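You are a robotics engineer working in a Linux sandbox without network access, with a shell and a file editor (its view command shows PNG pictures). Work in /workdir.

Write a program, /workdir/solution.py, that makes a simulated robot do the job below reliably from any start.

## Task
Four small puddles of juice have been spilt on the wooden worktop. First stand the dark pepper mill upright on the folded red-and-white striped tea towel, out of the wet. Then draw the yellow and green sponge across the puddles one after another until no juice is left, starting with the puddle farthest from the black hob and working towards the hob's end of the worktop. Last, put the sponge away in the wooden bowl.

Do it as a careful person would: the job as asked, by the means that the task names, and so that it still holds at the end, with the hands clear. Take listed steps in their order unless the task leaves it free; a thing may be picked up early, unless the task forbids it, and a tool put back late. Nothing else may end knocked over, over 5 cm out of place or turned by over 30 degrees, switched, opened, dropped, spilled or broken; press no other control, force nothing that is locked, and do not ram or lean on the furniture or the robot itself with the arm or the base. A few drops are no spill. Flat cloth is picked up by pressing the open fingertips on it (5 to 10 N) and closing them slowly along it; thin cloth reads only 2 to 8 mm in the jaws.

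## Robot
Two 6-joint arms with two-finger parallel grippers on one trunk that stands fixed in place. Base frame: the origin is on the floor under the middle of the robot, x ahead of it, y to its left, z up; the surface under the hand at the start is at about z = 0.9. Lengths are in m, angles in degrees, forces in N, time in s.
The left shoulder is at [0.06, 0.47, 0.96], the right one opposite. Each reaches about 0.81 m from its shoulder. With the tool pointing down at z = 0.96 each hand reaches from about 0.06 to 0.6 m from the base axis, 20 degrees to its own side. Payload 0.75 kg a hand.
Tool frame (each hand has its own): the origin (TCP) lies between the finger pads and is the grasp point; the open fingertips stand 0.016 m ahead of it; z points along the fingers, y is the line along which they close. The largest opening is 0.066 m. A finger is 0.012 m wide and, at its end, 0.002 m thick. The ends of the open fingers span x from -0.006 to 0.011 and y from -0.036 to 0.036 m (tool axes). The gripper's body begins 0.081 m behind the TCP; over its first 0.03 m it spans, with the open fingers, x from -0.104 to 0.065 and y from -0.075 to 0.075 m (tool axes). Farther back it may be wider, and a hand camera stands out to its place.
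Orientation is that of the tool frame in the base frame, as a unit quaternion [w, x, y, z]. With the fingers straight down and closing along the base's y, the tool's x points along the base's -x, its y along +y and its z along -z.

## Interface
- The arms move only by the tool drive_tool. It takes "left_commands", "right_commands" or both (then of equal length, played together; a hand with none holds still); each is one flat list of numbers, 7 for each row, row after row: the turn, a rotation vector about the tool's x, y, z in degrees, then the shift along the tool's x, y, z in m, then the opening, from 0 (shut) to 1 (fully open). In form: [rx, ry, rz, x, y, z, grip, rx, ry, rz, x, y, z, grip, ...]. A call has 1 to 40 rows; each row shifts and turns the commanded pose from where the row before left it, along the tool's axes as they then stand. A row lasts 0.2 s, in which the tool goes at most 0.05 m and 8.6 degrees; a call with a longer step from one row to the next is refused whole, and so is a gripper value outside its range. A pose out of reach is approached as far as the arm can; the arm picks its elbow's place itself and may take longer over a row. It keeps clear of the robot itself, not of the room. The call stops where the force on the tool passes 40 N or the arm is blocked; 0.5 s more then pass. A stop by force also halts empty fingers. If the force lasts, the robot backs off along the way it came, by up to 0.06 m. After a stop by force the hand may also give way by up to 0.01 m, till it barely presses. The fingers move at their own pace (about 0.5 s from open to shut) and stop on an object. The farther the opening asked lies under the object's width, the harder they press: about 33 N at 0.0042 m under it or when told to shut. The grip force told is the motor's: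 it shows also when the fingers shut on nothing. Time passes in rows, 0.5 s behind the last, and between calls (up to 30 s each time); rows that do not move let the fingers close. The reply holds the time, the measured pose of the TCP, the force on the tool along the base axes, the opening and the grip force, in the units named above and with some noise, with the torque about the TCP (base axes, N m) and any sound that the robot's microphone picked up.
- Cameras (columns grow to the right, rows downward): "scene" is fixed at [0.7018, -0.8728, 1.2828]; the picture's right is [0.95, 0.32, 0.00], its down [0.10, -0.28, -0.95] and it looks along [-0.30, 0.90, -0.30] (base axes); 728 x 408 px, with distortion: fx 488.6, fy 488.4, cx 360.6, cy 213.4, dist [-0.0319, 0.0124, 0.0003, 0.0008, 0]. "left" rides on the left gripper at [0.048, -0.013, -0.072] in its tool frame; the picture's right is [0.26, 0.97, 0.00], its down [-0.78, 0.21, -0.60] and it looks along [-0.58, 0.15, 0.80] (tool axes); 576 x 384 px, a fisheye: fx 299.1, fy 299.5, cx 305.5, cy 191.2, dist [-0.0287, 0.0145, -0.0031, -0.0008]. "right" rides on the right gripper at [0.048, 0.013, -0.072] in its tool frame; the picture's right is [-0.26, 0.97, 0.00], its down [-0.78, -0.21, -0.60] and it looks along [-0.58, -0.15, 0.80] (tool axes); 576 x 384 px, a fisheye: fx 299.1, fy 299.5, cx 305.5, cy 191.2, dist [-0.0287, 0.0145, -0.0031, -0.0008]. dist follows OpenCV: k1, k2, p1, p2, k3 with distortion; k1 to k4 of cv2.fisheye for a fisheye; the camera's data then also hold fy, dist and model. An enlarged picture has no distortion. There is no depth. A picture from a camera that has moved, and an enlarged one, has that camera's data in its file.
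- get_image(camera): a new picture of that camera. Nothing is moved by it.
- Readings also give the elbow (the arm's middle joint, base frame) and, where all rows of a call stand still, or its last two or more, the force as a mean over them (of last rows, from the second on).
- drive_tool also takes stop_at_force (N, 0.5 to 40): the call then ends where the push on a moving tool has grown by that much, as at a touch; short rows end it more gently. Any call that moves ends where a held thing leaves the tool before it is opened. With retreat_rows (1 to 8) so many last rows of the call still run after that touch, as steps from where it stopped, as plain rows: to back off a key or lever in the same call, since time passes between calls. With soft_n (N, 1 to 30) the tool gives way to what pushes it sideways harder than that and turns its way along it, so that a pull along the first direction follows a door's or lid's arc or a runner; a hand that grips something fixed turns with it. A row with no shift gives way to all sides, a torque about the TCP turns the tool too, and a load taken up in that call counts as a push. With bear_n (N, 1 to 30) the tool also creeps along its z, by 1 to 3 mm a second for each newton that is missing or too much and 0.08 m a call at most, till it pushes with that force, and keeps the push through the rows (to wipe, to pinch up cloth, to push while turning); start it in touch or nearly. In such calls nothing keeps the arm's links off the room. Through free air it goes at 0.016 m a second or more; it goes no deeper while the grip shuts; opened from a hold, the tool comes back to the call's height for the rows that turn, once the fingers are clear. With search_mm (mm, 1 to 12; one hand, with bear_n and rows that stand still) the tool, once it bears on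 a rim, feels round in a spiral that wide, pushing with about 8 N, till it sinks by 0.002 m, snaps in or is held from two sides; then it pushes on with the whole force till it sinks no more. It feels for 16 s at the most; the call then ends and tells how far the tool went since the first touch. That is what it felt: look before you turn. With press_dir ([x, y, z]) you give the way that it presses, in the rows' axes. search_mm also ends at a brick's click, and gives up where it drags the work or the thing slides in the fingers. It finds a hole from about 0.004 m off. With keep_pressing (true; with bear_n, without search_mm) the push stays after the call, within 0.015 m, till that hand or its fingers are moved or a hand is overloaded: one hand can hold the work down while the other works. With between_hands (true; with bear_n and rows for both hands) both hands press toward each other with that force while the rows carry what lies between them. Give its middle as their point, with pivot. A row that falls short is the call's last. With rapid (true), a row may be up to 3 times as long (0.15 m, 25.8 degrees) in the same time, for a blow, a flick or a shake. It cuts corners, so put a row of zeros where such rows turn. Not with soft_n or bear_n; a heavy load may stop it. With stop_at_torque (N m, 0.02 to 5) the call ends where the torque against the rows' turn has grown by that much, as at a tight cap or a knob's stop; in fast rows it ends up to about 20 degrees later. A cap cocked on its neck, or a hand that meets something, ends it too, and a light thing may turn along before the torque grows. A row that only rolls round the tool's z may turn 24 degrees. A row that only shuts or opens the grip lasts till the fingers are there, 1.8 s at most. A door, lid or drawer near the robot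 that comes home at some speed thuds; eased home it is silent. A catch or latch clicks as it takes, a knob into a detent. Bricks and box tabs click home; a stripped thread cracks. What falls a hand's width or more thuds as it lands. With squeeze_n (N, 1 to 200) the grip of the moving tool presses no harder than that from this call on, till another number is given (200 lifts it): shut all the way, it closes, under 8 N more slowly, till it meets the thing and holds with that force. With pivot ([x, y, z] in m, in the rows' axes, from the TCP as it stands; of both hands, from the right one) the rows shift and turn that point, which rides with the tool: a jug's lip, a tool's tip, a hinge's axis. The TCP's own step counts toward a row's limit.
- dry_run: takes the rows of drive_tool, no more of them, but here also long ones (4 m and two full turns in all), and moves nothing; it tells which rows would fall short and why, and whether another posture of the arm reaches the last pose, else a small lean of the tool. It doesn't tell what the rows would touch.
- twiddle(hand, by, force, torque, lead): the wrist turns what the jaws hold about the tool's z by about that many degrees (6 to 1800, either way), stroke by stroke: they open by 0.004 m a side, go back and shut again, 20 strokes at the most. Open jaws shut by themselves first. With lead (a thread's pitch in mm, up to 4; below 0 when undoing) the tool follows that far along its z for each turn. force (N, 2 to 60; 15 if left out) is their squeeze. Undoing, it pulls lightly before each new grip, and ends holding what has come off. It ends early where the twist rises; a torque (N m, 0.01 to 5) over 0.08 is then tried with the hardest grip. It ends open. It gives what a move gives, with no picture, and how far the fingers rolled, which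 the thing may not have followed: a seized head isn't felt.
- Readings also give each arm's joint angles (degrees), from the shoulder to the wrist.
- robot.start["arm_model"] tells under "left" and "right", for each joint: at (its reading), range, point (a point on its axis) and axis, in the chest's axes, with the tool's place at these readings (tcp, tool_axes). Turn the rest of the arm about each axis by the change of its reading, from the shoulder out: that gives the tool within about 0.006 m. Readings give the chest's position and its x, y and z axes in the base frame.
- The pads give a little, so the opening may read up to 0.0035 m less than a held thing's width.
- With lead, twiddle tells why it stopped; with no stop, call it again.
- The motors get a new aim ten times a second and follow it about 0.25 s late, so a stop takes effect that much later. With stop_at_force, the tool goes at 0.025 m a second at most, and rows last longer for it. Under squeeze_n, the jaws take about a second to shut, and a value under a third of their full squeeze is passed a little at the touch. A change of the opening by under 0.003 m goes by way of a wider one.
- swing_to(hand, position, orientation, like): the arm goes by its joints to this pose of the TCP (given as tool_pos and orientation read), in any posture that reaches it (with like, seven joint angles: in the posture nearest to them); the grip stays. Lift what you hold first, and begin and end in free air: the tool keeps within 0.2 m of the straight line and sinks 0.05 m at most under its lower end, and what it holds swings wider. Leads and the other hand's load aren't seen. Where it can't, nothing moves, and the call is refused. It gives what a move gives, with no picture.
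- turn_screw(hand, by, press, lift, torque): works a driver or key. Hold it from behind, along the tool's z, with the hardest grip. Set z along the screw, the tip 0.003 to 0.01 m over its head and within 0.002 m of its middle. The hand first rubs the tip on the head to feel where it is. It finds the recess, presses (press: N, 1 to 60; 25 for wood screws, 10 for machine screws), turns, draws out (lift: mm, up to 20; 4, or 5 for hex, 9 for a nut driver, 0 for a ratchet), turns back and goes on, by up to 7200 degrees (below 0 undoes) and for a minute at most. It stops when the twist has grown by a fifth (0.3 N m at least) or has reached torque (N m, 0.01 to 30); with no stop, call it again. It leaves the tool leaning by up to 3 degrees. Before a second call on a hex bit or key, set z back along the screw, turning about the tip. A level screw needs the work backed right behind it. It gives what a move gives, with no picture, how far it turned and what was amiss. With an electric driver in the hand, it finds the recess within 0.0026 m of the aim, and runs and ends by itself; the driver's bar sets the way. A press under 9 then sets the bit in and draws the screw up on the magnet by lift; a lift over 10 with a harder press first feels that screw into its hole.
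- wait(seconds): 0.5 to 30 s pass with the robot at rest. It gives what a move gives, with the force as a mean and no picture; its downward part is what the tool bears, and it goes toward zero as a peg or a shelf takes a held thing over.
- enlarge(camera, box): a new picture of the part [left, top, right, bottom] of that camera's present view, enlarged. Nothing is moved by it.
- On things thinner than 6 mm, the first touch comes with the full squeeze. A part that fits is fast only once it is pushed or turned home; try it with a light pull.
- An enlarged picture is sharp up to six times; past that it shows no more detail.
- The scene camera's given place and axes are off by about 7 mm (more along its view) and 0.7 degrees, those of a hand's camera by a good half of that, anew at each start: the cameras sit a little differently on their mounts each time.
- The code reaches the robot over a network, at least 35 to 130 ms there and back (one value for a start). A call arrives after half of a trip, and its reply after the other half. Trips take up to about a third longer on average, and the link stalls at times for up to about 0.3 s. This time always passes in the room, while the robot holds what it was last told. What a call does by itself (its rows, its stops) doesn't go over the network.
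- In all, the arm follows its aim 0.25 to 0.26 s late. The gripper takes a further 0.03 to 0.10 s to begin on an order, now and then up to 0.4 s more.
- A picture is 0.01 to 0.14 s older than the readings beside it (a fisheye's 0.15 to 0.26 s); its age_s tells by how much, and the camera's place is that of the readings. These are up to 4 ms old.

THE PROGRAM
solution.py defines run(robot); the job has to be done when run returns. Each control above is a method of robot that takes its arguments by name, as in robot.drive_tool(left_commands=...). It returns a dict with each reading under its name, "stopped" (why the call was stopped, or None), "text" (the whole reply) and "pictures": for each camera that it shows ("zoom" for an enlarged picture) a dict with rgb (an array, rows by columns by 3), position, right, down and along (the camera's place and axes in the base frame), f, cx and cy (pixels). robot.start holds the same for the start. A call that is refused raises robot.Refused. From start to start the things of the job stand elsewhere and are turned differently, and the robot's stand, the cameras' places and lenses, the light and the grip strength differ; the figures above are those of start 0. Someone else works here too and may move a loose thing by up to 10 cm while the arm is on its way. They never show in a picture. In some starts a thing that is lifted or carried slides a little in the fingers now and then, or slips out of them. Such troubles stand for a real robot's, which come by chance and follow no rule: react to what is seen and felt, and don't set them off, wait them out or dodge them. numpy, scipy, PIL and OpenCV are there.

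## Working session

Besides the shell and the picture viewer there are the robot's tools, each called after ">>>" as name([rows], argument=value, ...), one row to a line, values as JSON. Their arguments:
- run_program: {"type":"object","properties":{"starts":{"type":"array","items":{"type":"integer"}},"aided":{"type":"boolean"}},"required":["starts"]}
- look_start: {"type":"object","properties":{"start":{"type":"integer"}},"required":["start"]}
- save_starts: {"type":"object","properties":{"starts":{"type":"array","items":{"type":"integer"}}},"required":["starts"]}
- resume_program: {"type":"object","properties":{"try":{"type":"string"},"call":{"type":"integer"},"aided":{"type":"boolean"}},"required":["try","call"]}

Start 0 reads:
t: 0.0
left_tool_pos: [0.2499, 0.6605, 1.1414]
left_orientation: [-0.01, -0.001, 1.0, -0.009]
left_wrist_force: [0.1, 0.1, -1.0]
left_wrist_torque: [0.02, -0.07, 0.03]
left_finger_gap: 0.066
left_grasp_force: 0.1
left_joint angles: [-45.0, -14.2, 0.0, 89.6, -0.2, 106.2, -45.0]
left_elbow: [0.0508, 0.4622, 1.2648]
right_tool_pos: [0.267, -0.1135, 1.1485]
right_orientation: [-0.004, -0.001, 1.0, -0.004]
right_wrist_force: [-0.1, 0.3, 0.7]
right_wrist_torque: [-0.08, 0.02, 0.01]
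right_finger_gap: 0.0661
right_grasp_force: 0.2
right_joint angles: [59.8, 15.4, 0.0, 52.1, 0.3, 113.1, 59.7]
right_elbow: [0.1283, -0.3533, 1.233]
chest position: [0.0, -0.0, 0.96]
chest axes: [[1.0, 0.0, 0.0], [0.0, 1.0, 0.0], [0.0, 0.0, 1.0]]
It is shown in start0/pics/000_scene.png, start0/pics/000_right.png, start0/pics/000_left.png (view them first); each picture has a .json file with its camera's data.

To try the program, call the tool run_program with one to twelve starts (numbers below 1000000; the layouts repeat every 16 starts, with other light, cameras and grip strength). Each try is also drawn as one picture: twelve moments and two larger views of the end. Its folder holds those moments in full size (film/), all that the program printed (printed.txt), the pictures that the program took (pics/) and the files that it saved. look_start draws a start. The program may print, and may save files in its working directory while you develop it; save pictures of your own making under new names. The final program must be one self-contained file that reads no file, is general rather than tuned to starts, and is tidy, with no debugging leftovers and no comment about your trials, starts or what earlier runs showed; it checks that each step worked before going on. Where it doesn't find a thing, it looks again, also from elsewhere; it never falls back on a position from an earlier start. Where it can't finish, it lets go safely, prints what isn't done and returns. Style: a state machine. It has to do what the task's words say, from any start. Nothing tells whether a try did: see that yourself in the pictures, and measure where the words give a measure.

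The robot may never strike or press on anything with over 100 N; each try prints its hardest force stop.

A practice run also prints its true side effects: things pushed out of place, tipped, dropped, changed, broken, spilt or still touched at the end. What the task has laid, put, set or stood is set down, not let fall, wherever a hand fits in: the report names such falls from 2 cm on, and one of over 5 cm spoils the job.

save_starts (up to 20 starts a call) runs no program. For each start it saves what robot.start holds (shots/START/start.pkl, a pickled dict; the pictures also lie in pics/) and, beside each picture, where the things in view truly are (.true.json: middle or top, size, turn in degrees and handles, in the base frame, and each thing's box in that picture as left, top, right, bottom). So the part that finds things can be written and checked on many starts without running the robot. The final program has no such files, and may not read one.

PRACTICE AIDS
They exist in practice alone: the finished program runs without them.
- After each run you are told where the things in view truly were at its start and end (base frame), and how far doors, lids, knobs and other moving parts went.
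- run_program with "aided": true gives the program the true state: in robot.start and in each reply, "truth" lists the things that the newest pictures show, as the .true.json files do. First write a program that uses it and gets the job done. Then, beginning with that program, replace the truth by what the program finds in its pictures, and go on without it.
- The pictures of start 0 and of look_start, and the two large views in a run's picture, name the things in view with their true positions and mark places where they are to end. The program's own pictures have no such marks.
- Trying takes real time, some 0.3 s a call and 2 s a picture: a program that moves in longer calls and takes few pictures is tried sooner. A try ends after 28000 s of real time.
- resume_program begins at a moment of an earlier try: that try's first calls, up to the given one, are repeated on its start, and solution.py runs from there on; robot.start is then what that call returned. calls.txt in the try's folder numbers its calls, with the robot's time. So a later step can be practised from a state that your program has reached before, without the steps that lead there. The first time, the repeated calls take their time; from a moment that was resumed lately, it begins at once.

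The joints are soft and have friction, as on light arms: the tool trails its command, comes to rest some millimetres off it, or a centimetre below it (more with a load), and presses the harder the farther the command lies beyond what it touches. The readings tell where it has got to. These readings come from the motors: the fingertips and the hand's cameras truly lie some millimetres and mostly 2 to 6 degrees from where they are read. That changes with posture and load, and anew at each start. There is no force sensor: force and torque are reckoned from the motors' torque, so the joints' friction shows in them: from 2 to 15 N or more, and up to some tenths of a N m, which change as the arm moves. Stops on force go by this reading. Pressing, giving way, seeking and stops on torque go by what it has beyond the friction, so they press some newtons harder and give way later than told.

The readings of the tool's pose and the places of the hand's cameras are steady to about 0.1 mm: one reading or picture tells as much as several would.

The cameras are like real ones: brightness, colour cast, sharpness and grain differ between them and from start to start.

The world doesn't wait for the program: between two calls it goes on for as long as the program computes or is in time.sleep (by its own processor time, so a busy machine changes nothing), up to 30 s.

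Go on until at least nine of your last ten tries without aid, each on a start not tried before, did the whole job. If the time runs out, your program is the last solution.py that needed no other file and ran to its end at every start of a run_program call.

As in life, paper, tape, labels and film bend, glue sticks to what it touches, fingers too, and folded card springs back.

```bash
cd /workdir; ls -laR . | head -50; cat start0/pics/*.json; nproc; free -g; python3 -V; pip list 2>/dev/null | head -60
```

```text
.:
total 16
drwxr-xr-x  4 agent agent 4096 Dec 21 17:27 .
drwxr-xr-x 22 root  root  4096 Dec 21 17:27 ..
drwxr-xr-x  2 agent agent 4096 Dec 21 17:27 pics
drwxr-xr-x  3 agent agent 4096 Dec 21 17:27 start0

./pics:
total 8
drwxr-xr-x 2 agent agent 4096 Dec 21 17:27 .
drwxr-xr-x 4 agent agent 4096 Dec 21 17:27 ..

./start0:
total 12
drwxr-xr-x 3 agent agent 4096 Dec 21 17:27 .
drwxr-xr-x 4 agent agent 4096 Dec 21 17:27 ..
drwxr-xr-x 2 agent agent 4096 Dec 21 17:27 pics

./start0/pics:
total 960
drwxr-xr-x 2 agent agent   4096 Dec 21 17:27 .
drwxr-xr-x 3 agent agent   4096 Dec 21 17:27 ..
-rw-r--r-- 1 agent agent    275 Jan  1  1970 000_left.json
-rw-r--r-- 1 agent agent 276589 Jan  1  1970 000_left.png
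-rw-r--r-- 1 agent agent    278 Jan  1  1970 000_right.json
-rw-r--r-- 1 agent agent 282708 Jan  1  1970 000_right.png
-rw-r--r-- 1 agent agent    276 Jan  1  1970 000_scene.json
-rw-r--r-- 1 agent agent 397209 Jan  1  1970 000_scene.png
{"position": [0.203, 0.6489, 1.2148], "right": [-0.2596, 0.9657, -0.0106], "down": [0.7856, 0.2177, 0.5791], "along": [0.5615, 0.142, -0.8152], "f": 299.1, "cx": 305.5, "cy": 191.2, "fy": 299.5, "dist": [-0.0287, 0.0145, -0.0031, -0.0008], "model": "fisheye", "age_s": 0.174}{"position": [0.2199, -0.0994, 1.2209], "right": [0.2532, 0.9674, -0.0065], "down": [0.7796, -0.2001, 0.5935], "along": [0.5729, -0.1554, -0.8048], "f": 299.1, "cx": 305.5, "cy": 191.2, "fy": 299.5, "dist": [-0.0287, 0.0145, -0.0031, -0.0008], "model": "fisheye", "age_s": 0.23}{"position": [0.7018, -0.8728, 1.2828], "right": [0.9477, 0.3193, 0.0], "down": [0.0959, -0.2847, -0.9538], "along": [-0.3046, 0.9039, -0.3004], "f": 488.6, "cx": 360.6, "cy": 213.4, "fy": 488.4, "dist": [-0.0319, 0.0124, 0.0003, 0.0008, 0], "model": "radial", "age_s": 0.024}2
               total        used        free      shared  buff/cache   available
Mem:               3           0           3           0           0           3
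Swap:              0           0           0
Python 3.13.15
```

View /workdir/start0/pics/000_scene.png

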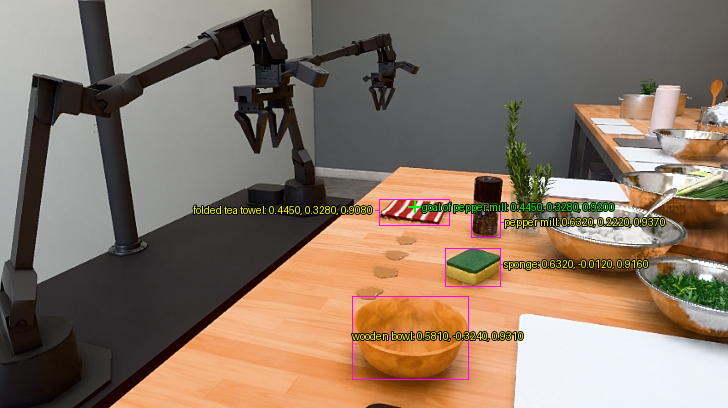

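View /workdir/start0/pics/000_right.png

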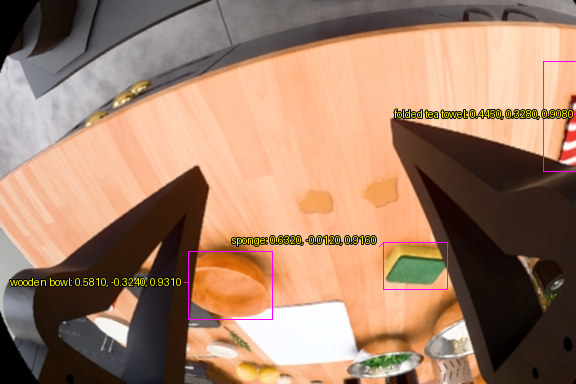

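View /workdir/start0/pics/000_left.png

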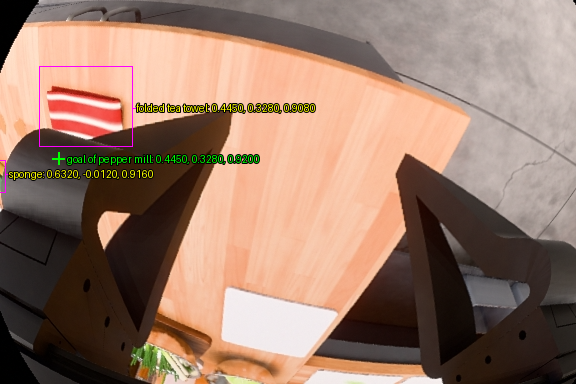

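>>> save_starts(starts=[0,1,2,3,4,5,6,7,8,9,10,11,12,13,14,15])

```text
shots/0: start.pkl, pics/000_scene.true.json, pics/000_right.true.json, pics/000_left.true.json
shots/1: start.pkl, pics/000_scene.true.json, pics/000_right.true.json, pics/000_left.true.json
shots/2: start.pkl, pics/000_scene.true.json, pics/000_right.true.json, pics/000_left.true.json
shots/3: start.pkl, pics/000_scene.true.json, pics/000_right.true.json, pics/000_left.true.json
shots/4: start.pkl, pics/000_scene.true.json, pics/000_right.true.json, pics/000_left.true.json
shots/5: start.pkl, pics/000_scene.true.json, pics/000_right.true.json, pics/000_left.true.json
shots/6: start.pkl, pics/000_scene.true.json, pics/000_right.true.json, pics/000_left.true.json
shots/7: start.pkl, pics/000_scene.true.json, pics/000_right.true.json, pics/000_left.true.json
shots/8: start.pkl, pics/000_scene.true.json, pics/000_right.true.json, pics/000_left.true.json
shots/9: start.pkl, pics/000_scene.true.json, pics/000_right.true.json, pics/000_left.true.json
shots/10: start.pkl, pics/000_scene.true.json, pics/000_right.true.json, pics/000_left.true.json
shots/11: start.pkl, pics/000_scene.true.json, pics/000_right.true.json, pics/000_left.true.json
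shots/12: start.pkl, pics/000_scene.true.json, pics/000_right.true.json, pics/000_left.true.json
shots/13: start.pkl, pics/000_scene.true.json, pics/000_right.true.json, pics/000_left.true.json
shots/14: start.pkl, pics/000_scene.true.json, pics/000_right.true.json, pics/000_left.true.json
shots/15: start.pkl, pics/000_scene.true.json, pics/000_right.true.json, pics/000_left.true.json
```

```bash
cd /workdir; ls -R shots/0; cat shots/0/pics/*.true.json; python3 -c "
import pickle,numpy as np
d=pickle.load(open('shots/0/start.pkl','rb'))
for k,v in d.items():
    if k=='pictures':
        for c,p in v.items(): print(c,{a:(b.shape if a=='rgb' else b) for a,b in p.items()})
    else: print(k,':',v)
import cv2,scipy,PIL;print(cv2.__version__,scipy.__version__,np.__version__)
"; python3 -c "import matplotlib"; python3 -c "import sklearn"
```

```text
shots/0:
pics
start.pkl

shots/0/pics:
000_left.json
000_left.png
000_left.true.json
000_right.json
000_right.png
000_right.true.json
000_scene.json
000_scene.png
000_scene.true.json
{"time_s": 0.0, "things": [{"name": "pepper mill", "centre": [0.632, 0.222, 0.937], "size": [0.06, 0.06, 0.074], "yaw": -40.0, "tilt": 0, "foot_top_z": [0.9, 0.974]}, {"name": "folded tea towel", "centre": [0.445, 0.328, 0.908], "size": [0.158, 0.164, 0.017], "yaw": -1.0, "tilt": 0, "foot_top_z": [0.899, 0.917], "box": [39, 66, 132, 146]}, {"name": "sponge", "centre": [0.632, -0.012, 0.916], "corners": [[0.678, 0.016, 0.903], [0.624, 0.041, 0.917], [0.586, -0.04, 0.929], [0.64, -0.065, 0.917]], "top_z": 0.932, "box": [-11, 160, 5, 192]}, {"name": "wooden bowl", "centre": [0.581, -0.324, 0.931], "size": [0.15, 0.146, 0.062], "yaw": -74.0, "tilt": 0, "foot_top_z": [0.9, 0.962]}]}{"time_s": 0.0, "things": [{"name": "pepper mill", "centre": [0.632, 0.222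, 0.937], "size": [0.06, 0.06, 0.074], "yaw": -40.0, "tilt": 0, "foot_top_z": [0.9, 0.974]}, {"name": "folded tea towel", "centre": [0.445, 0.328, 0.908], "size": [0.158, 0.164, 0.017], "yaw": -1.0, "tilt": 0, "foot_top_z": [0.899, 0.917], "box": [543, 61, 634, 171]}, {"name": "sponge", "centre": [0.632, -0.012, 0.916], "corners": [[0.678, 0.016, 0.903], [0.624, 0.041, 0.917], [0.586, -0.04, 0.929], [0.64, -0.065, 0.917]], "top_z": 0.932, "box": [383, 242, 447, 289]}, {"name": "wooden bowl", "centre": [0.581, -0.324, 0.931], "size": [0.15, 0.146, 0.062], "yaw": -74.0, "tilt": 0, "foot_top_z": [0.9, 0.962], "box": [188, 251, 272, 319]}]}{"time_s": 0.0, "things": [{"name": "pepper mill", "centre": [0.632, 0.222, 0.937], "size": [0.06, 0.06, 0.074], "yaw": -40.0, "tilt": 0, "foot_top_z": [0.9, 0.974], "box": [471, 206, 500, 237]}, {"name": "folded tea towel", "centre": [0.445, 0.328, 0.908], "size": [0.158, 0.164, 0.017], "yaw": -1.0, "tilt": 0, "foot_top_z": [0.899, 0.917], "box": [379, 199, 449, 225]}, {"name": "sponge", "centre": [0.632, -0.012, 0.916], "corners": [[0.678, 0.016, 0.903], [0.624, 0.041, 0.917], [0.586, -0.04, 0.929], [0.64, -0.065, 0.917]], "top_z": 0.932, "box": [445, 248, 500, 286]}, {"name": "wooden bowl", "centre": [0.581, -0.324, 0.931], "size": [0.15, 0.146, 0.062], "yaw": -74.0, "tilt": 0, "foot_top_z": [0.9, 0.962], "box": [352, 296, 468, 379]}]}stopped : None
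text : t: 0.0
left_tool_pos: [0.2499, 0.6605, 1.1414]
left_orientation: [-0.01, -0.001, 1.0, -0.009]
left_wrist_force: [0.1, 0.1, -1.0]
left_wrist_torque: [0.02, -0.07, 0.03]
left_finger_gap: 0.066
left_grasp_force: 0.1
left_joint angles: [-45.0, -14.2, 0.0, 89.6, -0.2, 106.2, -45.0]
left_elbow: [0.0508, 0.4622, 1.2648]
right_tool_pos: [0.267, -0.1135, 1.1485]
right_orientation: [-0.004, -0.001, 1.0, -0.004]
right_wrist_force: [-0.1, 0.3, 0.7]
right_wrist_torque: [-0.08, 0.02, 0.01]
right_finger_gap: 0.0661
right_grasp_force: 0.2
right_joint angles: [59.8, 15.4, 0.0, 52.1, 0.3, 113.1, 59.7]
right_elbow: [0.1283, -0.3533, 1.233]
chest position: [0.0, -0.0, 0.96]
chest axes: [[1.0, 0.0, 0.0], [0.0, 1.0, 0.0], [0.0, 0.0, 1.0]]
t : 0.0
left_tool_pos : [0.2499, 0.6605, 1.1414]
left_orientation : [-0.01, -0.001, 1.0, -0.009]
left_wrist_force : [0.1, 0.1, -1.0]
left_wrist_torque : [0.02, -0.07, 0.03]
left_finger_gap : 0.066
left_grasp_force : 0.1
left_joint angles : [-45.0, -14.2, 0.0, 89.6, -0.2, 106.2, -45.0]
left_elbow : [0.0508, 0.4622, 1.2648]
right_tool_pos : [0.267, -0.1135, 1.1485]
right_orientation : [-0.004, -0.001, 1.0, -0.004]
right_wrist_force : [-0.1, 0.3, 0.7]
right_wrist_torque : [-0.08, 0.02, 0.01]
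right_finger_gap : 0.0661
right_grasp_force : 0.2
right_joint angles : [59.8, 15.4, 0.0, 52.1, 0.3, 113.1, 59.7]
right_elbow : [0.1283, -0.3533, 1.233]
chest position : [0.0, -0.0, 0.96]
chest axes : [[1.0, 0.0, 0.0], [0.0, 1.0, 0.0], [0.0, 0.0, 1.0]]
scene {'position': array([ 0.7018, -0.8728,  1.2828]), 'right': array([0.9477, 0.3193, 0.    ]), 'down': array([ 0.0959, -0.2847, -0.9538]), 'along': array([-0.3046,  0.9039, -0.3004]), 'f': 488.6, 'cx': 360.6, 'cy': 213.4, 'fy': 488.4, 'dist': array([-0.0319,  0.0124,  0.0003,  0.0008,  0.    ]), 'model': 'radial', 'age_s': 0.024, 'rgb': (408, 728, 3)}
right {'position': array([ 0.2199, -0.0994,  1.2209]), 'right': array([ 0.2532,  0.9674, -0.0065]), 'down': array([ 0.7796, -0.2001,  0.5935]), 'along': array([ 0.5729, -0.1554, -0.8048]), 'f': 299.1, 'cx': 305.5, 'cy': 191.2, 'fy': 299.5, 'dist': array([-0.0287,  0.0145, -0.0031, -0.0008]), 'model': 'fisheye', 'age_s': 0.23, 'rgb': (384, 576, 3)}
left {'position': array([0.203 , 0.6489, 1.2148]), 'right': array([-0.2596,  0.9657, -0.0106]), 'down': array([0.7856, 0.2177, 0.5791]), 'along': array([ 0.5615,  0.142 , -0.8152]), 'f': 299.1, 'cx': 305.5, 'cy': 191.2, 'fy': 299.5, 'dist': array([-0.0287,  0.0145, -0.0031, -0.0008]), 'model': 'fisheye', 'age_s': 0.174, 'rgb': (384, 576, 3)}
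arm_model : {'left': {'at': [-44.98, -14.22, 0.0, 89.62, -0.21, 106.17, -44.97], 'range': [[-175.0, 175.0], [-104.0, 70.0], [0.0, 0.0], [2.0, 178.0], [-175.0, 175.0], [-105.0, 126.0], [-175.0, 175.0]], 'point': [[0.06, 0.47, -0.0481], [0.06, 0.47, 0.0], [0.06, 0.47, 0.0], [0.0487, 0.4587, 0.3054], [0.1856, 0.5955, 0.3559], [0.2541, 0.6639, 0.3811], [0.2518, 0.6622, 0.2764]], 'axis': [[0.0, 0.0, -1.0], [-0.7069, 0.7074, 0.0], [0.0, 0.0, 0.0], [-0.7069, 0.7074, 0.0], [-0.6845, -0.684, -0.2521], [-0.7075, 0.7067, 0.0035], [0.0218, 0.0169, 0.9996]], 'slides': [False, False, False, False, False, False, False], 'tcp': [0.2498, 0.6606, 0.1814], 'tool_axes': [[-0.9998, -0.0018, 0.021], [-0.0021, 0.9999, -0.0169], [-0.021, -0.0169, -0.9996]]}, 'right': {'at': [59.77, 15.4, 0.0, 52.09, 0.27, 113.09, 59.73], 'range': [[-175.0, 175.0], [-104.0, 70.0], [0.0, 0.0], [2.0, 178.0], [-175.0, 175.0], [-105.0, 126.0], [-175.0, 175.0]], 'point': [[0.06, -0.47, -0.048], [0.06, -0.47, 0.0], [0.06, -0.47, 0.0], [0.129, -0.3516, 0.2734], [0.222, -0.1919, 0.35], [0.2685, -0.1121, 0.3883], [0.2676, -0.1128, 0.2835]], 'axis': [[0.0, 0.0, 1.0], [-0.864, 0.5035, 0.0], [0.0, 0.0, 0.0], [-0.864, 0.5035, 0.0], [0.4651, 0.7982, 0.3829], [-0.8649, 0.5019, 0.0043], [-0.0087, -0.0065, -0.9999]], 'slides': [False, False, False, False, False, False, False], 'tcp': [0.2669, -0.1134, 0.1885], 'tool_axes': [[-1.0, -0.0016, 0.008], [-0.0017, 1.0, -0.0065], [-0.0079, -0.0065, -0.9999]]}}
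4.12.0 1.16.1 2.3.5Traceback (most recent call last):
  File "<string>", line 1, in <module>
    import matplotlib
ModuleNotFoundError: No module named 'matplotlib'
Traceback (most recent call last):
  File "<string>", line 1, in <module>
    import sklearn
ModuleNotFoundError: No module named 'sklearn'
```

```bash
cd /workdir; mkdir -p w; python3 -c "
import pickle,numpy as np,cv2
for g in range(4):
    ims=[]
    for s in range(4*g,4*g+4):
        d=pickle.load(open(f'shots/{s}/start.pkl','rb'))
        im=d['pictures']['scene']['rgb'][:,:,::-1].copy()
        cv2.putText(im,str(s),(10,30),0,1,(0,255,255),2)
        ims.append(im)
    cv2.imwrite(f'w/m{g}.png',np.vstack([np.hstack(ims[:2]),np.hstack(ims[2:])]))
"
```

```text
(no output)
```

View /workdir/w/m0.png

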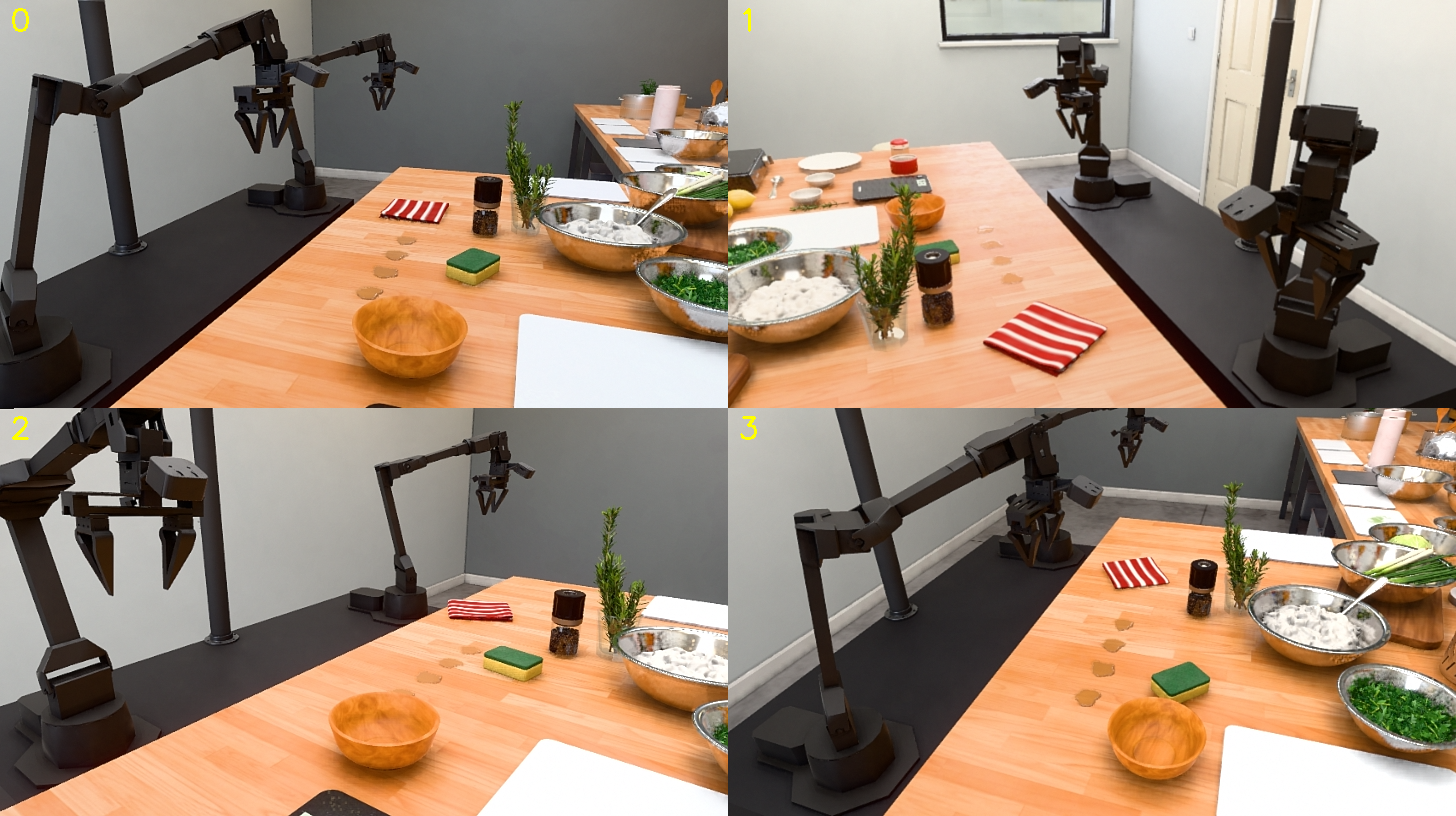

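View /workdir/w/m1.png

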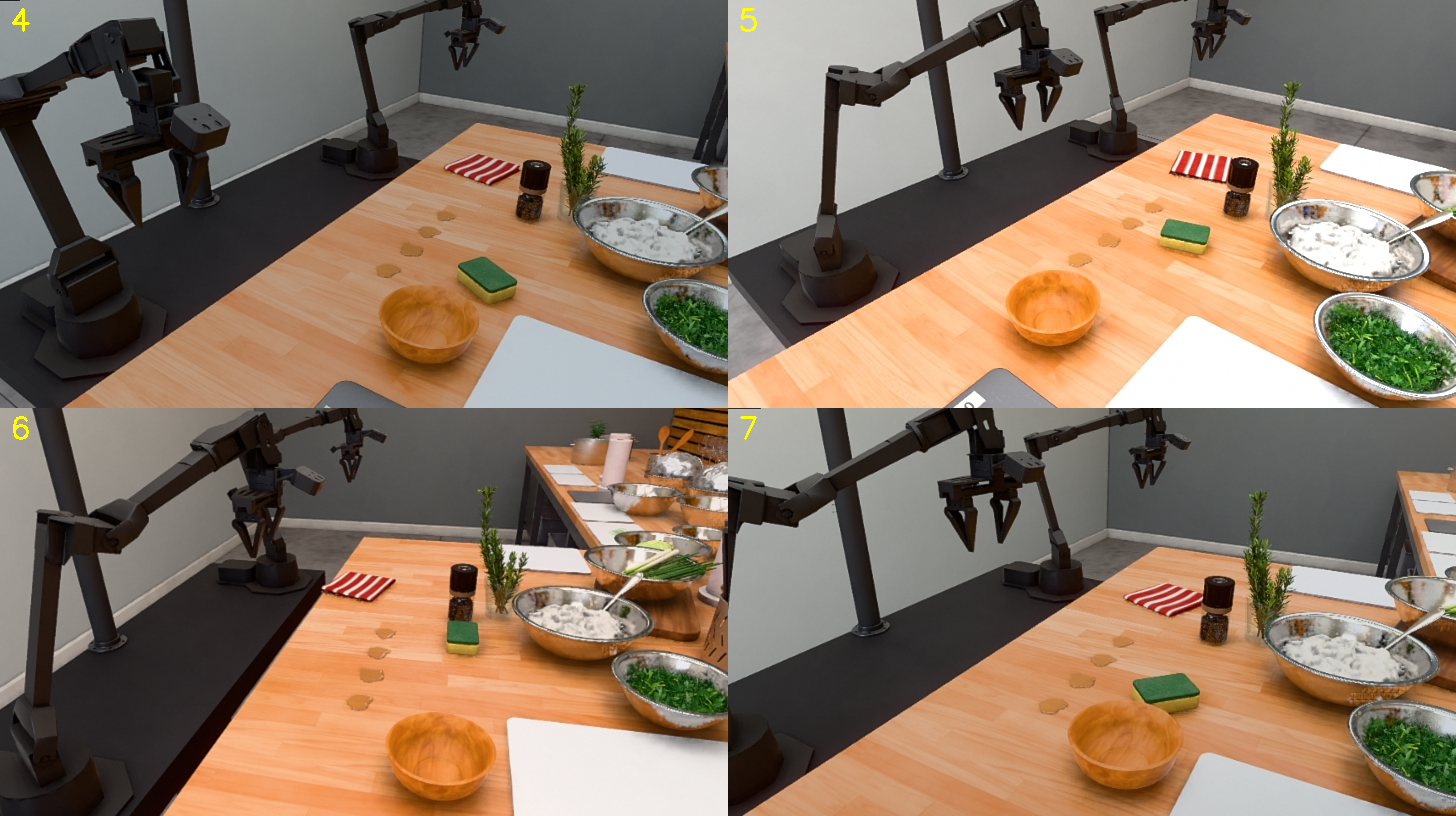

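View /workdir/w/m2.png

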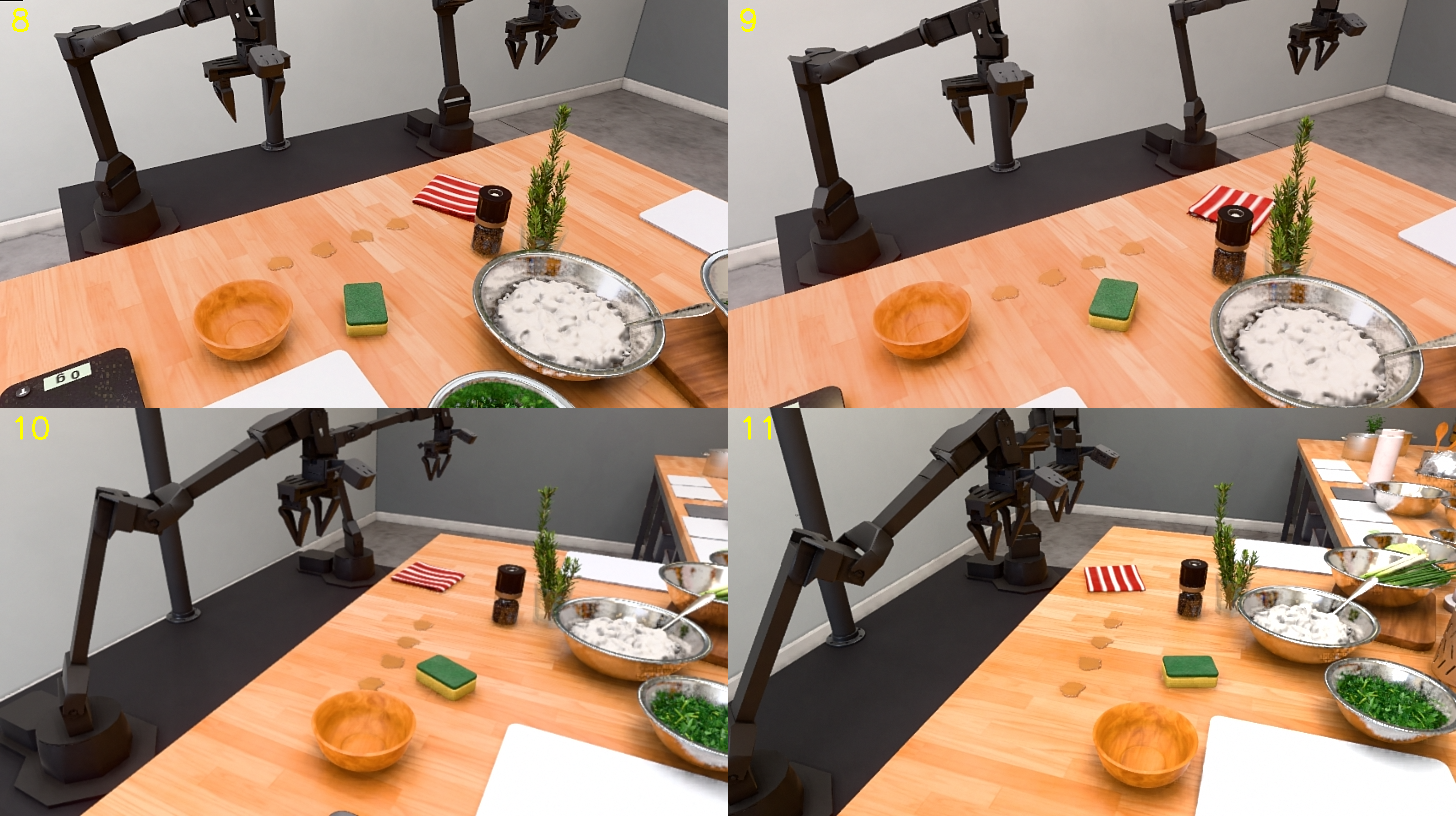

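View /workdir/w/m3.png

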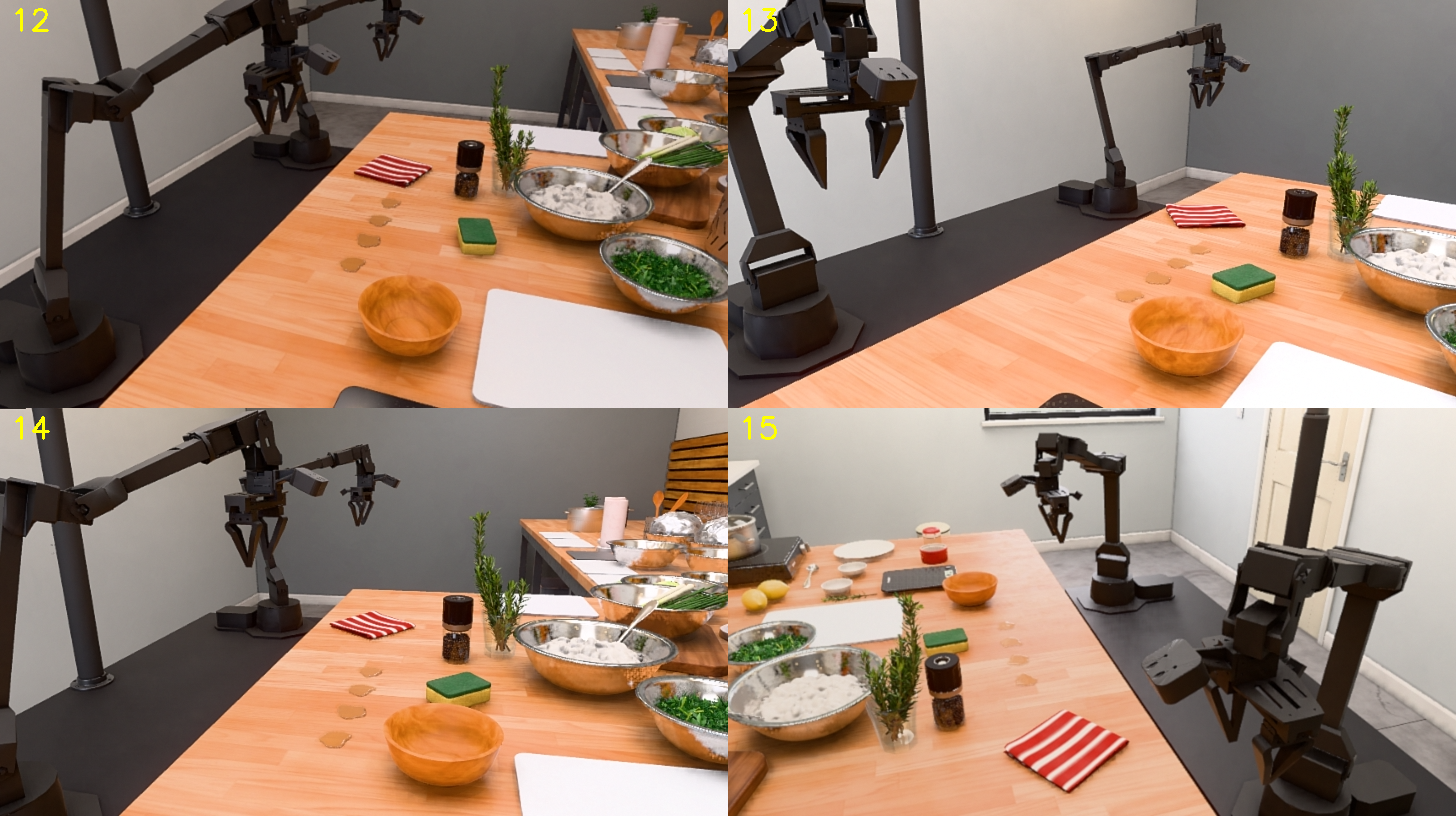

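```bash
cd /workdir; python3 -c "
import pickle,json,numpy as np
for s in range(16):
    d=pickle.load(open(f'shots/{s}/start.pkl','rb'))
    t=json.load(open(f'shots/{s}/pics/000_scene.true.json'))['things']
    print(s,'cam',d['scene']['position'],d['scene']['along'],d['scene']['f'],'L',d['left_tool_pos'],'R',d['right_tool_pos'],d['arm_model']['left']['point'][1],d['chest position'])
    for x in t:
        x.pop('box',None); print('    ',*x.values())
"
```

```text
Traceback (most recent call last):
  File "<string>", line 6, in <module>
    print(s,'cam',d['scene']['position'],d['scene']['along'],d['scene']['f'],'L',d['left_tool_pos'],'R',d['right_tool_pos'],d['arm_model']['left']['point'][1],d['chest position'])
                  ~^^^^^^^^^
KeyError: 'scene'
```

```bash
cd /workdir; python3 -c "
import pickle,json,numpy as np
for s in range(16):
    d=pickle.load(open(f'shots/{s}/start.pkl','rb'))
    t=json.load(open(f'shots/{s}/pics/000_scene.true.json'))['things']
    c=d['pictures']['scene']
    print(s,'cam',c['position'],c['along'],c['f'],'L',d['left_tool_pos'],'R',d['right_tool_pos'],d['arm_model']['left']['point'][1],d['chest position'])
    for x in t:
        x.pop('box',None); print('    ',*x.values())
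"
python3 -c "
import pickle,numpy as np,cv2
for g in range(2):
    ims=[]
    for s in range(4*g,4*g+4):
        d=pickle.load(open(f'shots/{s}/start.pkl','rb'))
        im=np.vstack([d['pictures'][c]['rgb'][:,:,::-1] for c in ('right','left')]).copy()
        cv2.putText(im,str(s),(10,30),0,1,(0,255,255),2)
        ims.append(im)
    cv2.imwrite(f'w/h{g}.png',np.hstack(ims[:3]))
"
```

```text
0 cam [ 0.7018 -0.8728  1.2828] [-0.3046  0.9039 -0.3004] 488.6 L [0.2499, 0.6605, 1.1414] R [0.267, -0.1135, 1.1485] [0.06, 0.47, 0.0] [0.0, -0.0, 0.96]
     pepper mill [0.632, 0.222, 0.937] [0.06, 0.06, 0.074] -40.0 0 [0.9, 0.974]
     folded tea towel [0.445, 0.328, 0.908] [0.158, 0.164, 0.017] -1.0 0 [0.899, 0.917]
     sponge [0.632, -0.012, 0.916] [[0.678, 0.016, 0.903], [0.624, 0.041, 0.917], [0.586, -0.04, 0.929], [0.64, -0.065, 0.917]] 0.932
     wooden bowl [0.581, -0.324, 0.931] [0.15, 0.146, 0.062] -74.0 0 [0.9, 0.962]
1 cam [0.7032 1.0667 1.4571] [-0.3497 -0.8599 -0.372 ] 547.6 L [0.2631, 0.6467, 1.1425] R [0.27, -0.1066, 1.1481] [0.06, 0.47, 0.0] [-0.0002, 0.0, 0.9603]
     pepper mill [0.632, 0.172, 0.937] [0.06, 0.06, 0.074] -40.0 0 [0.9, 0.974]
     folded tea towel [0.466, 0.298, 0.908] [0.158, 0.164, 0.017] -144.0 0 [0.899, 0.917]
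     sponge [0.607, -0.064, 0.916] [[0.655, -0.089, 0.917], [0.648, -0.029, 0.903], [0.559, -0.039, 0.903], [0.566, -0.099, 0.903]] 0.932
     wooden bowl [0.625, -0.279, 0.931] [0.15, 0.146, 0.062] 102.0 0 [0.9, 0.962]
2 cam [ 0.8589 -0.7781  1.2936] [-0.582   0.7556 -0.3007] 514.5 L [0.2188, 0.6871, 1.1417] R [0.3006, -0.47, 1.1582] [0.06, 0.47, 0.0] [-0.0001, -0.0, 0.9601]
     pepper mill [0.582, 0.272, 0.937] [0.06, 0.06, 0.074] -40.0 0 [0.9, 0.974]
     folded tea towel [0.314, 0.436, 0.908] [0.158, 0.164, 0.017] 119.0 0 [0.899, 0.917]
     sponge [0.534, 0.118, 0.916] [[0.583, 0.14, 0.917], [0.495, 0.155, 0.903], [0.485, 0.096, 0.917], [0.573, 0.081, 0.929]] 0.932
     wooden bowl [0.508, -0.27, 0.931] [0.15, 0.146, 0.062] 150.0 0 [0.9, 0.962]
     kitchen scale tare button [0.534, -0.525, 0.919] [[0.534, -0.525, 0.921]] slides [0.0, 0.0, -1.0] -0.0 [0.0, 0.002]
     kitchen scale [0.62, -0.47, 0.909] [0.17, 0.22, 0.018] -90.0 0 [0.9, 0.918]
     ramekin [0.57, -0.66, 0.923] [0.09, 0.088, 0.046] -90.0 0 [0.9, 0.946]
3 cam [ 0.6374 -0.8589  1.4607] [-0.2533  0.8142 -0.5224] 451.8 L [0.2826, 0.6211, 1.1387] R [0.3096, -0.1725, 1.1488] [0.06, 0.47, 0.0] [-0.0001, 0.0001, 0.9601]
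     pepper mill [0.582, 0.122, 0.937] [0.06, 0.06, 0.074] -40.0 0 [0.9, 0.974]
     folded tea towel [0.386, 0.285, 0.908] [0.158, 0.164, 0.017] -151.0 0 [0.899, 0.917]
     sponge [0.581, -0.177, 0.916] [[0.634, -0.166, 0.917], [0.591, -0.124, 0.903], [0.528, -0.188, 0.903], [0.571, -0.23, 0.903]] 0.932
     wooden bowl [0.566, -0.352, 0.931] [0.15, 0.146, 0.062] -98.0 0 [0.9, 0.962]
     head of the pepper mill [0.582, 0.122, 1.004] [[0.582, 0.122, 0.999]] turns [0.0, 0.0, 1.0] [0.582, 0.122, 0.999] 0.0 [0.0, 360.0]
4 cam [ 0.7919 -0.8037  1.4367] [-0.4758  0.7532 -0.4543] 506.4 L [0.2264, 0.6813, 1.1427] R [0.3004, -0.4697, 1.1584] [0.06, 0.47, 0.0] [-0.0001, -0.0, 0.9599]
     pepper mill [0.582, 0.272, 0.937] [0.06, 0.06, 0.074] -40.0 0 [0.9, 0.974]
     folded tea towel [0.395, 0.482, 0.908] [0.158, 0.164, 0.017] 166.0 0 [0.899, 0.917]
     sponge [0.596, -0.048, 0.916] [[0.65, -0.045, 0.903], [0.572, 0.0, 0.929], [0.542, -0.051, 0.903], [0.62, -0.096, 0.903]] 0.932
     wooden bowl [0.572, -0.246, 0.931] [0.15, 0.146, 0.062] -86.0 0 [0.9, 0.962]
     kitchen scale tare button [0.534, -0.525, 0.919] [[0.534, -0.525, 0.921]] slides [0.0, 0.0, -1.0] -0.0 [0.0, 0.002]
     kitchen scale [0.62, -0.47, 0.909] [0.17, 0.22, 0.018] -90.0 0 [0.9, 0.918]
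     ramekin [0.57, -0.66, 0.923] [0.09, 0.088, 0.046] -90.0 0 [0.9, 0.946]
5 cam [ 0.9118 -0.711   1.4555] [-0.5526  0.6591 -0.5101] 464.2 L [0.2435, 0.6675, 1.1429] R [0.2674, -0.1123, 1.1482] [0.06, 0.47, 0.0] [0.0002, -0.0, 0.9601]
     pepper mill [0.582, 0.222, 0.937] [0.06, 0.06, 0.074] -40.0 0 [0.9, 0.974]
     folded tea towel [0.403, 0.397, 0.908] [0.158, 0.164, 0.017] 19.0 0 [0.899, 0.917]
     sponge [0.551, 0.038, 0.916] [[0.603, 0.024, 0.917], [0.584, 0.081, 0.903], [0.499, 0.052, 0.903], [0.518, -0.005, 0.903]] 0.932
     wooden bowl [0.509, -0.316, 0.931] [0.15, 0.146, 0.062] 139.0 0 [0.9, 0.962]
6 cam [ 0.6241 -0.8991  1.4003] [-0.1804  0.8762 -0.447 ] 491.3 L [0.2604, 0.6497, 1.1419] R [0.2716, -0.1017, 1.1477] [0.06, 0.47, 0.0] [-0.0001, 0.0001, 0.9601]
     pepper mill [0.632, 0.172, 0.937] [0.06, 0.06, 0.074] -40.0 0 [0.9, 0.974]
     folded tea towel [0.355, 0.323, 0.908] [0.158, 0.164, 0.017] -15.0 0 [0.899, 0.917]
     sponge [0.64, 0.052, 0.916] [[0.672, 0.008, 0.917], [0.668, 0.098, 0.929], [0.608, 0.095, 0.903], [0.612, 0.006, 0.903]] 0.932
     wooden bowl [0.618, -0.358, 0.931] [0.15, 0.146, 0.062] -89.0 0 [0.9, 0.962]
7 cam [ 0.7895 -0.7156  1.3492] [-0.4317  0.8026 -0.4116] 493.9 L [0.2444, 0.6658, 1.1413] R [0.271, -0.1032, 1.1477] [0.06, 0.47, 0.0] [0.0, 0.0, 0.96]
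     pepper mill [0.582, 0.222, 0.937] [0.06, 0.06, 0.074] -40.0 0 [0.9, 0.974]
     folded tea towel [0.423, 0.383, 0.908] [0.158, 0.164, 0.017] 159.0 0 [0.899, 0.917]
     sponge [0.577, -0.051, 0.916] [[0.63, -0.041, 0.903], [0.588, 0.002, 0.903], [0.524, -0.061, 0.929], [0.566, -0.104, 0.903]] 0.932
     wooden bowl [0.585, -0.23, 0.931] [0.15, 0.146, 0.062] -90.0 0 [0.9, 0.962]
8 cam [ 1.1468 -0.5106  1.4988] [-0.7231  0.4328 -0.5383] 506.1 L [0.3008, 0.4697, 1.1579] R [0.2771, -0.2212, 1.1488] [0.06, 0.47, 0.0] [-0.0, 0.0001, 0.9601]
     pepper mill [0.582, 0.122, 0.937] [0.06, 0.06, 0.074] -40.0 0 [0.9, 0.974]
     folded tea towel [0.401, 0.2, 0.908] [0.158, 0.164, 0.017] 118.0 0 [0.899, 0.917]
     sponge [0.622, -0.183, 0.916] [[0.675, -0.175, 0.917], [0.594, -0.137, 0.929], [0.569, -0.191, 0.917], [0.65, -0.229, 0.903]] 0.932
     wooden bowl [0.575, -0.37, 0.931] [0.15, 0.146, 0.062] -173.0 0 [0.9, 0.962]
9 cam [ 1.1606 -0.4885  1.4939] [-0.7583  0.4254 -0.4939] 547.6 L [0.282, 0.6214, 1.1406] R [0.2952, -0.1959, 1.1486] [0.06, 0.47, 0.0] [0.0, 0.0, 0.9602]
     pepper mill [0.582, 0.122, 0.937] [0.06, 0.06, 0.074] -40.0 0 [0.9, 0.974]
     folded tea towel [0.409, 0.296, 0.908] [0.158, 0.164, 0.017] 23.0 0 [0.899, 0.917]
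     sponge [0.563, -0.11, 0.916] [[0.616, -0.121, 0.903], [0.552, -0.057, 0.929], [0.51, -0.1, 0.903], [0.573, -0.163, 0.903]] 0.932
     wooden bowl [0.471, -0.399, 0.931] [0.15, 0.146, 0.062] -3.0 0 [0.9, 0.962]
10 cam [ 0.7329 -0.7907  1.382 ] [-0.4152  0.7946 -0.443 ] 477.3 L [0.2484, 0.6615, 1.1409] R [0.2742, -0.0955, 1.1485] [0.06, 0.47, 0.0] [0.0002, 0.0002, 0.9599]
     pepper mill [0.582, 0.222, 0.937] [0.06, 0.06, 0.074] -40.0 0 [0.9, 0.974]
     folded tea towel [0.335, 0.4, 0.908] [0.158, 0.164, 0.017] -99.0 0 [0.899, 0.917]
     sponge [0.541, -0.086, 0.916] [[0.594, -0.077, 0.903], [0.512, -0.04, 0.903], [0.488, -0.095, 0.903], [0.57, -0.132, 0.929]] 0.932
     wooden bowl [0.489, -0.314, 0.931] [0.15, 0.146, 0.062] 101.0 0 [0.9, 0.962]
11 cam [ 0.672  -0.7613  1.4157] [-0.2862  0.8338 -0.4722] 473.9 L [0.3065, 0.1791, 1.1487] R [0.2827, -0.0669, 1.1473] [0.06, 0.47, 0.0] [0.0002, -0.0001, 0.96]
     pepper mill [0.582, 0.272, 0.937] [0.06, 0.06, 0.074] -40.0 0 [0.9, 0.974]
     folded tea towel [0.357, 0.408, 0.908] [0.158, 0.164, 0.017] -158.0 0 [0.899, 0.917]
     sponge [0.618, 0.003, 0.916] [[0.67, -0.011, 0.903], [0.651, 0.046, 0.903], [0.566, 0.017, 0.917], [0.585, -0.04, 0.903]] 0.932
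     wooden bowl [0.584, -0.244, 0.931] [0.15, 0.146, 0.062] -89.0 0 [0.9, 0.962]
     head of the pepper mill [0.582, 0.272, 1.004] [[0.582, 0.272, 0.999]] turns [0.0, 0.0, 1.0] [0.582, 0.272, 0.999] 0.0 [0.0, 360.0]
     tied bunch of rosemary [0.659, 0.323, 1.055] [0.127, 0.114, 0.296] -89.0 3 [0.904, 1.207]
     faceted glass [0.672, 0.313, 0.948] [0.085, 0.085, 0.096] -40.0 0 [0.9, 0.996]
12 cam [ 0.6671 -0.8509  1.4052] [-0.2713  0.8422 -0.4659] 476.7 L [0.2495, 0.6614, 1.1403] R [0.2694, -0.1075, 1.1477] [0.06, 0.47, 0.0] [0.0001, -0.0001, 0.9599]
     pepper mill [0.582, 0.222, 0.937] [0.06, 0.06, 0.074] -40.0 0 [0.9, 0.974]
     folded tea towel [0.38, 0.301, 0.908] [0.158, 0.164, 0.017] 75.0 0 [0.899, 0.917]
     sponge [0.63, 0.003, 0.916] [[0.67, -0.033, 0.903], [0.648, 0.054, 0.903], [0.59, 0.039, 0.917], [0.612, -0.048, 0.929]] 0.932
     wooden bowl [0.564, -0.306, 0.931] [0.15, 0.146, 0.062] -41.0 0 [0.9, 0.962]
13 cam [ 0.9044 -0.81    1.314 ] [-0.5707  0.7598 -0.3115] 547.6 L [0.2294, 0.679, 1.1416] R [0.3008, -0.4701, 1.1583] [0.06, 0.47, 0.0] [-0.0001, -0.0001, 0.96]
     pepper mill [0.632, 0.272, 0.937] [0.06, 0.06, 0.074] -40.0 0 [0.9, 0.974]
     folded tea towel [0.385, 0.37, 0.908] [0.158, 0.164, 0.017] -49.0 0 [0.899, 0.917]
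     sponge [0.617, 0.036, 0.916] [[0.661, 0.067, 0.903], [0.606, 0.089, 0.917], [0.573, 0.005, 0.929], [0.628, -0.017, 0.903]] 0.932
     wooden bowl [0.635, -0.222, 0.931] [0.15, 0.146, 0.062] -81.0 0 [0.9, 0.962]
     kitchen scale tare button [0.584, -0.525, 0.919] [[0.584, -0.525, 0.921]] slides [0.0, 0.0, -1.0] -0.0 [0.0, 0.002]
     ramekin [0.62, -0.66, 0.923] [0.09, 0.088, 0.046] -90.0 0 [0.9, 0.946]
     kitchen scale [0.67, -0.47, 0.909] [0.17, 0.22, 0.018] -90.0 0 [0.9, 0.918]
14 cam [ 0.5933 -0.8835  1.275 ] [-0.1984  0.9403 -0.2766] 502.7 L [0.2761, 0.6313, 1.1408] R [0.2661, -0.1164, 1.1486] [0.06, 0.47, 0.0] [-0.0002, -0.0001, 0.96]
     pepper mill [0.582, 0.122, 0.937] [0.06, 0.06, 0.074] -40.0 0 [0.9, 0.974]
     folded tea towel [0.369, 0.316, 0.908] [0.158, 0.164, 0.017] -127.0 0 [0.899, 0.917]
     sponge [0.592, -0.08, 0.916] [[0.645, -0.073, 0.903], [0.606, -0.028, 0.917], [0.539, -0.087, 0.929], [0.578, -0.132, 0.917]] 0.932
     wooden bowl [0.576, -0.303, 0.931] [0.15, 0.146, 0.062] -13.0 0 [0.9, 0.962]
     head of the pepper mill [0.582, 0.122, 1.004] [[0.582, 0.122, 0.999]] turns [0.0, 0.0, 1.0] [0.582, 0.122, 0.999] 0.0 [0.0, 360.0]
     top of the pepper mill [0.582, 0.122, 0.972] [0.053, 0.053, 0.012] -40.0 0 [0.966, 0.978]
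15 cam [0.5767 0.997  1.5053] [-0.2545 -0.8729 -0.4163] 547.6 L [0.2869, 0.6144, 1.143] R [0.3008, -0.1873, 1.1484] [0.06, 0.47, 0.0] [0.0, -0.0001, 0.9599]
     pepper mill [0.582, 0.122, 0.937] [0.06, 0.06, 0.074] -40.0 0 [0.9, 0.974]
     folded tea towel [0.395, 0.262, 0.908] [0.158, 0.164, 0.017] 123.0 0 [0.899, 0.917]
     sponge [0.571, -0.17, 0.916] [[0.619, -0.195, 0.929], [0.613, -0.136, 0.903], [0.523, -0.145, 0.903], [0.529, -0.204, 0.903]] 0.932
     wooden bowl [0.485, -0.428, 0.931] [0.15, 0.146, 0.062] 175.0 0 [0.9, 0.962]
     head of the pepper mill [0.582, 0.122, 1.004] [[0.582, 0.122, 0.999]] turns [0.0, 0.0, 1.0] [0.582, 0.122, 0.999] 0.0 [0.0, 360.0]
```

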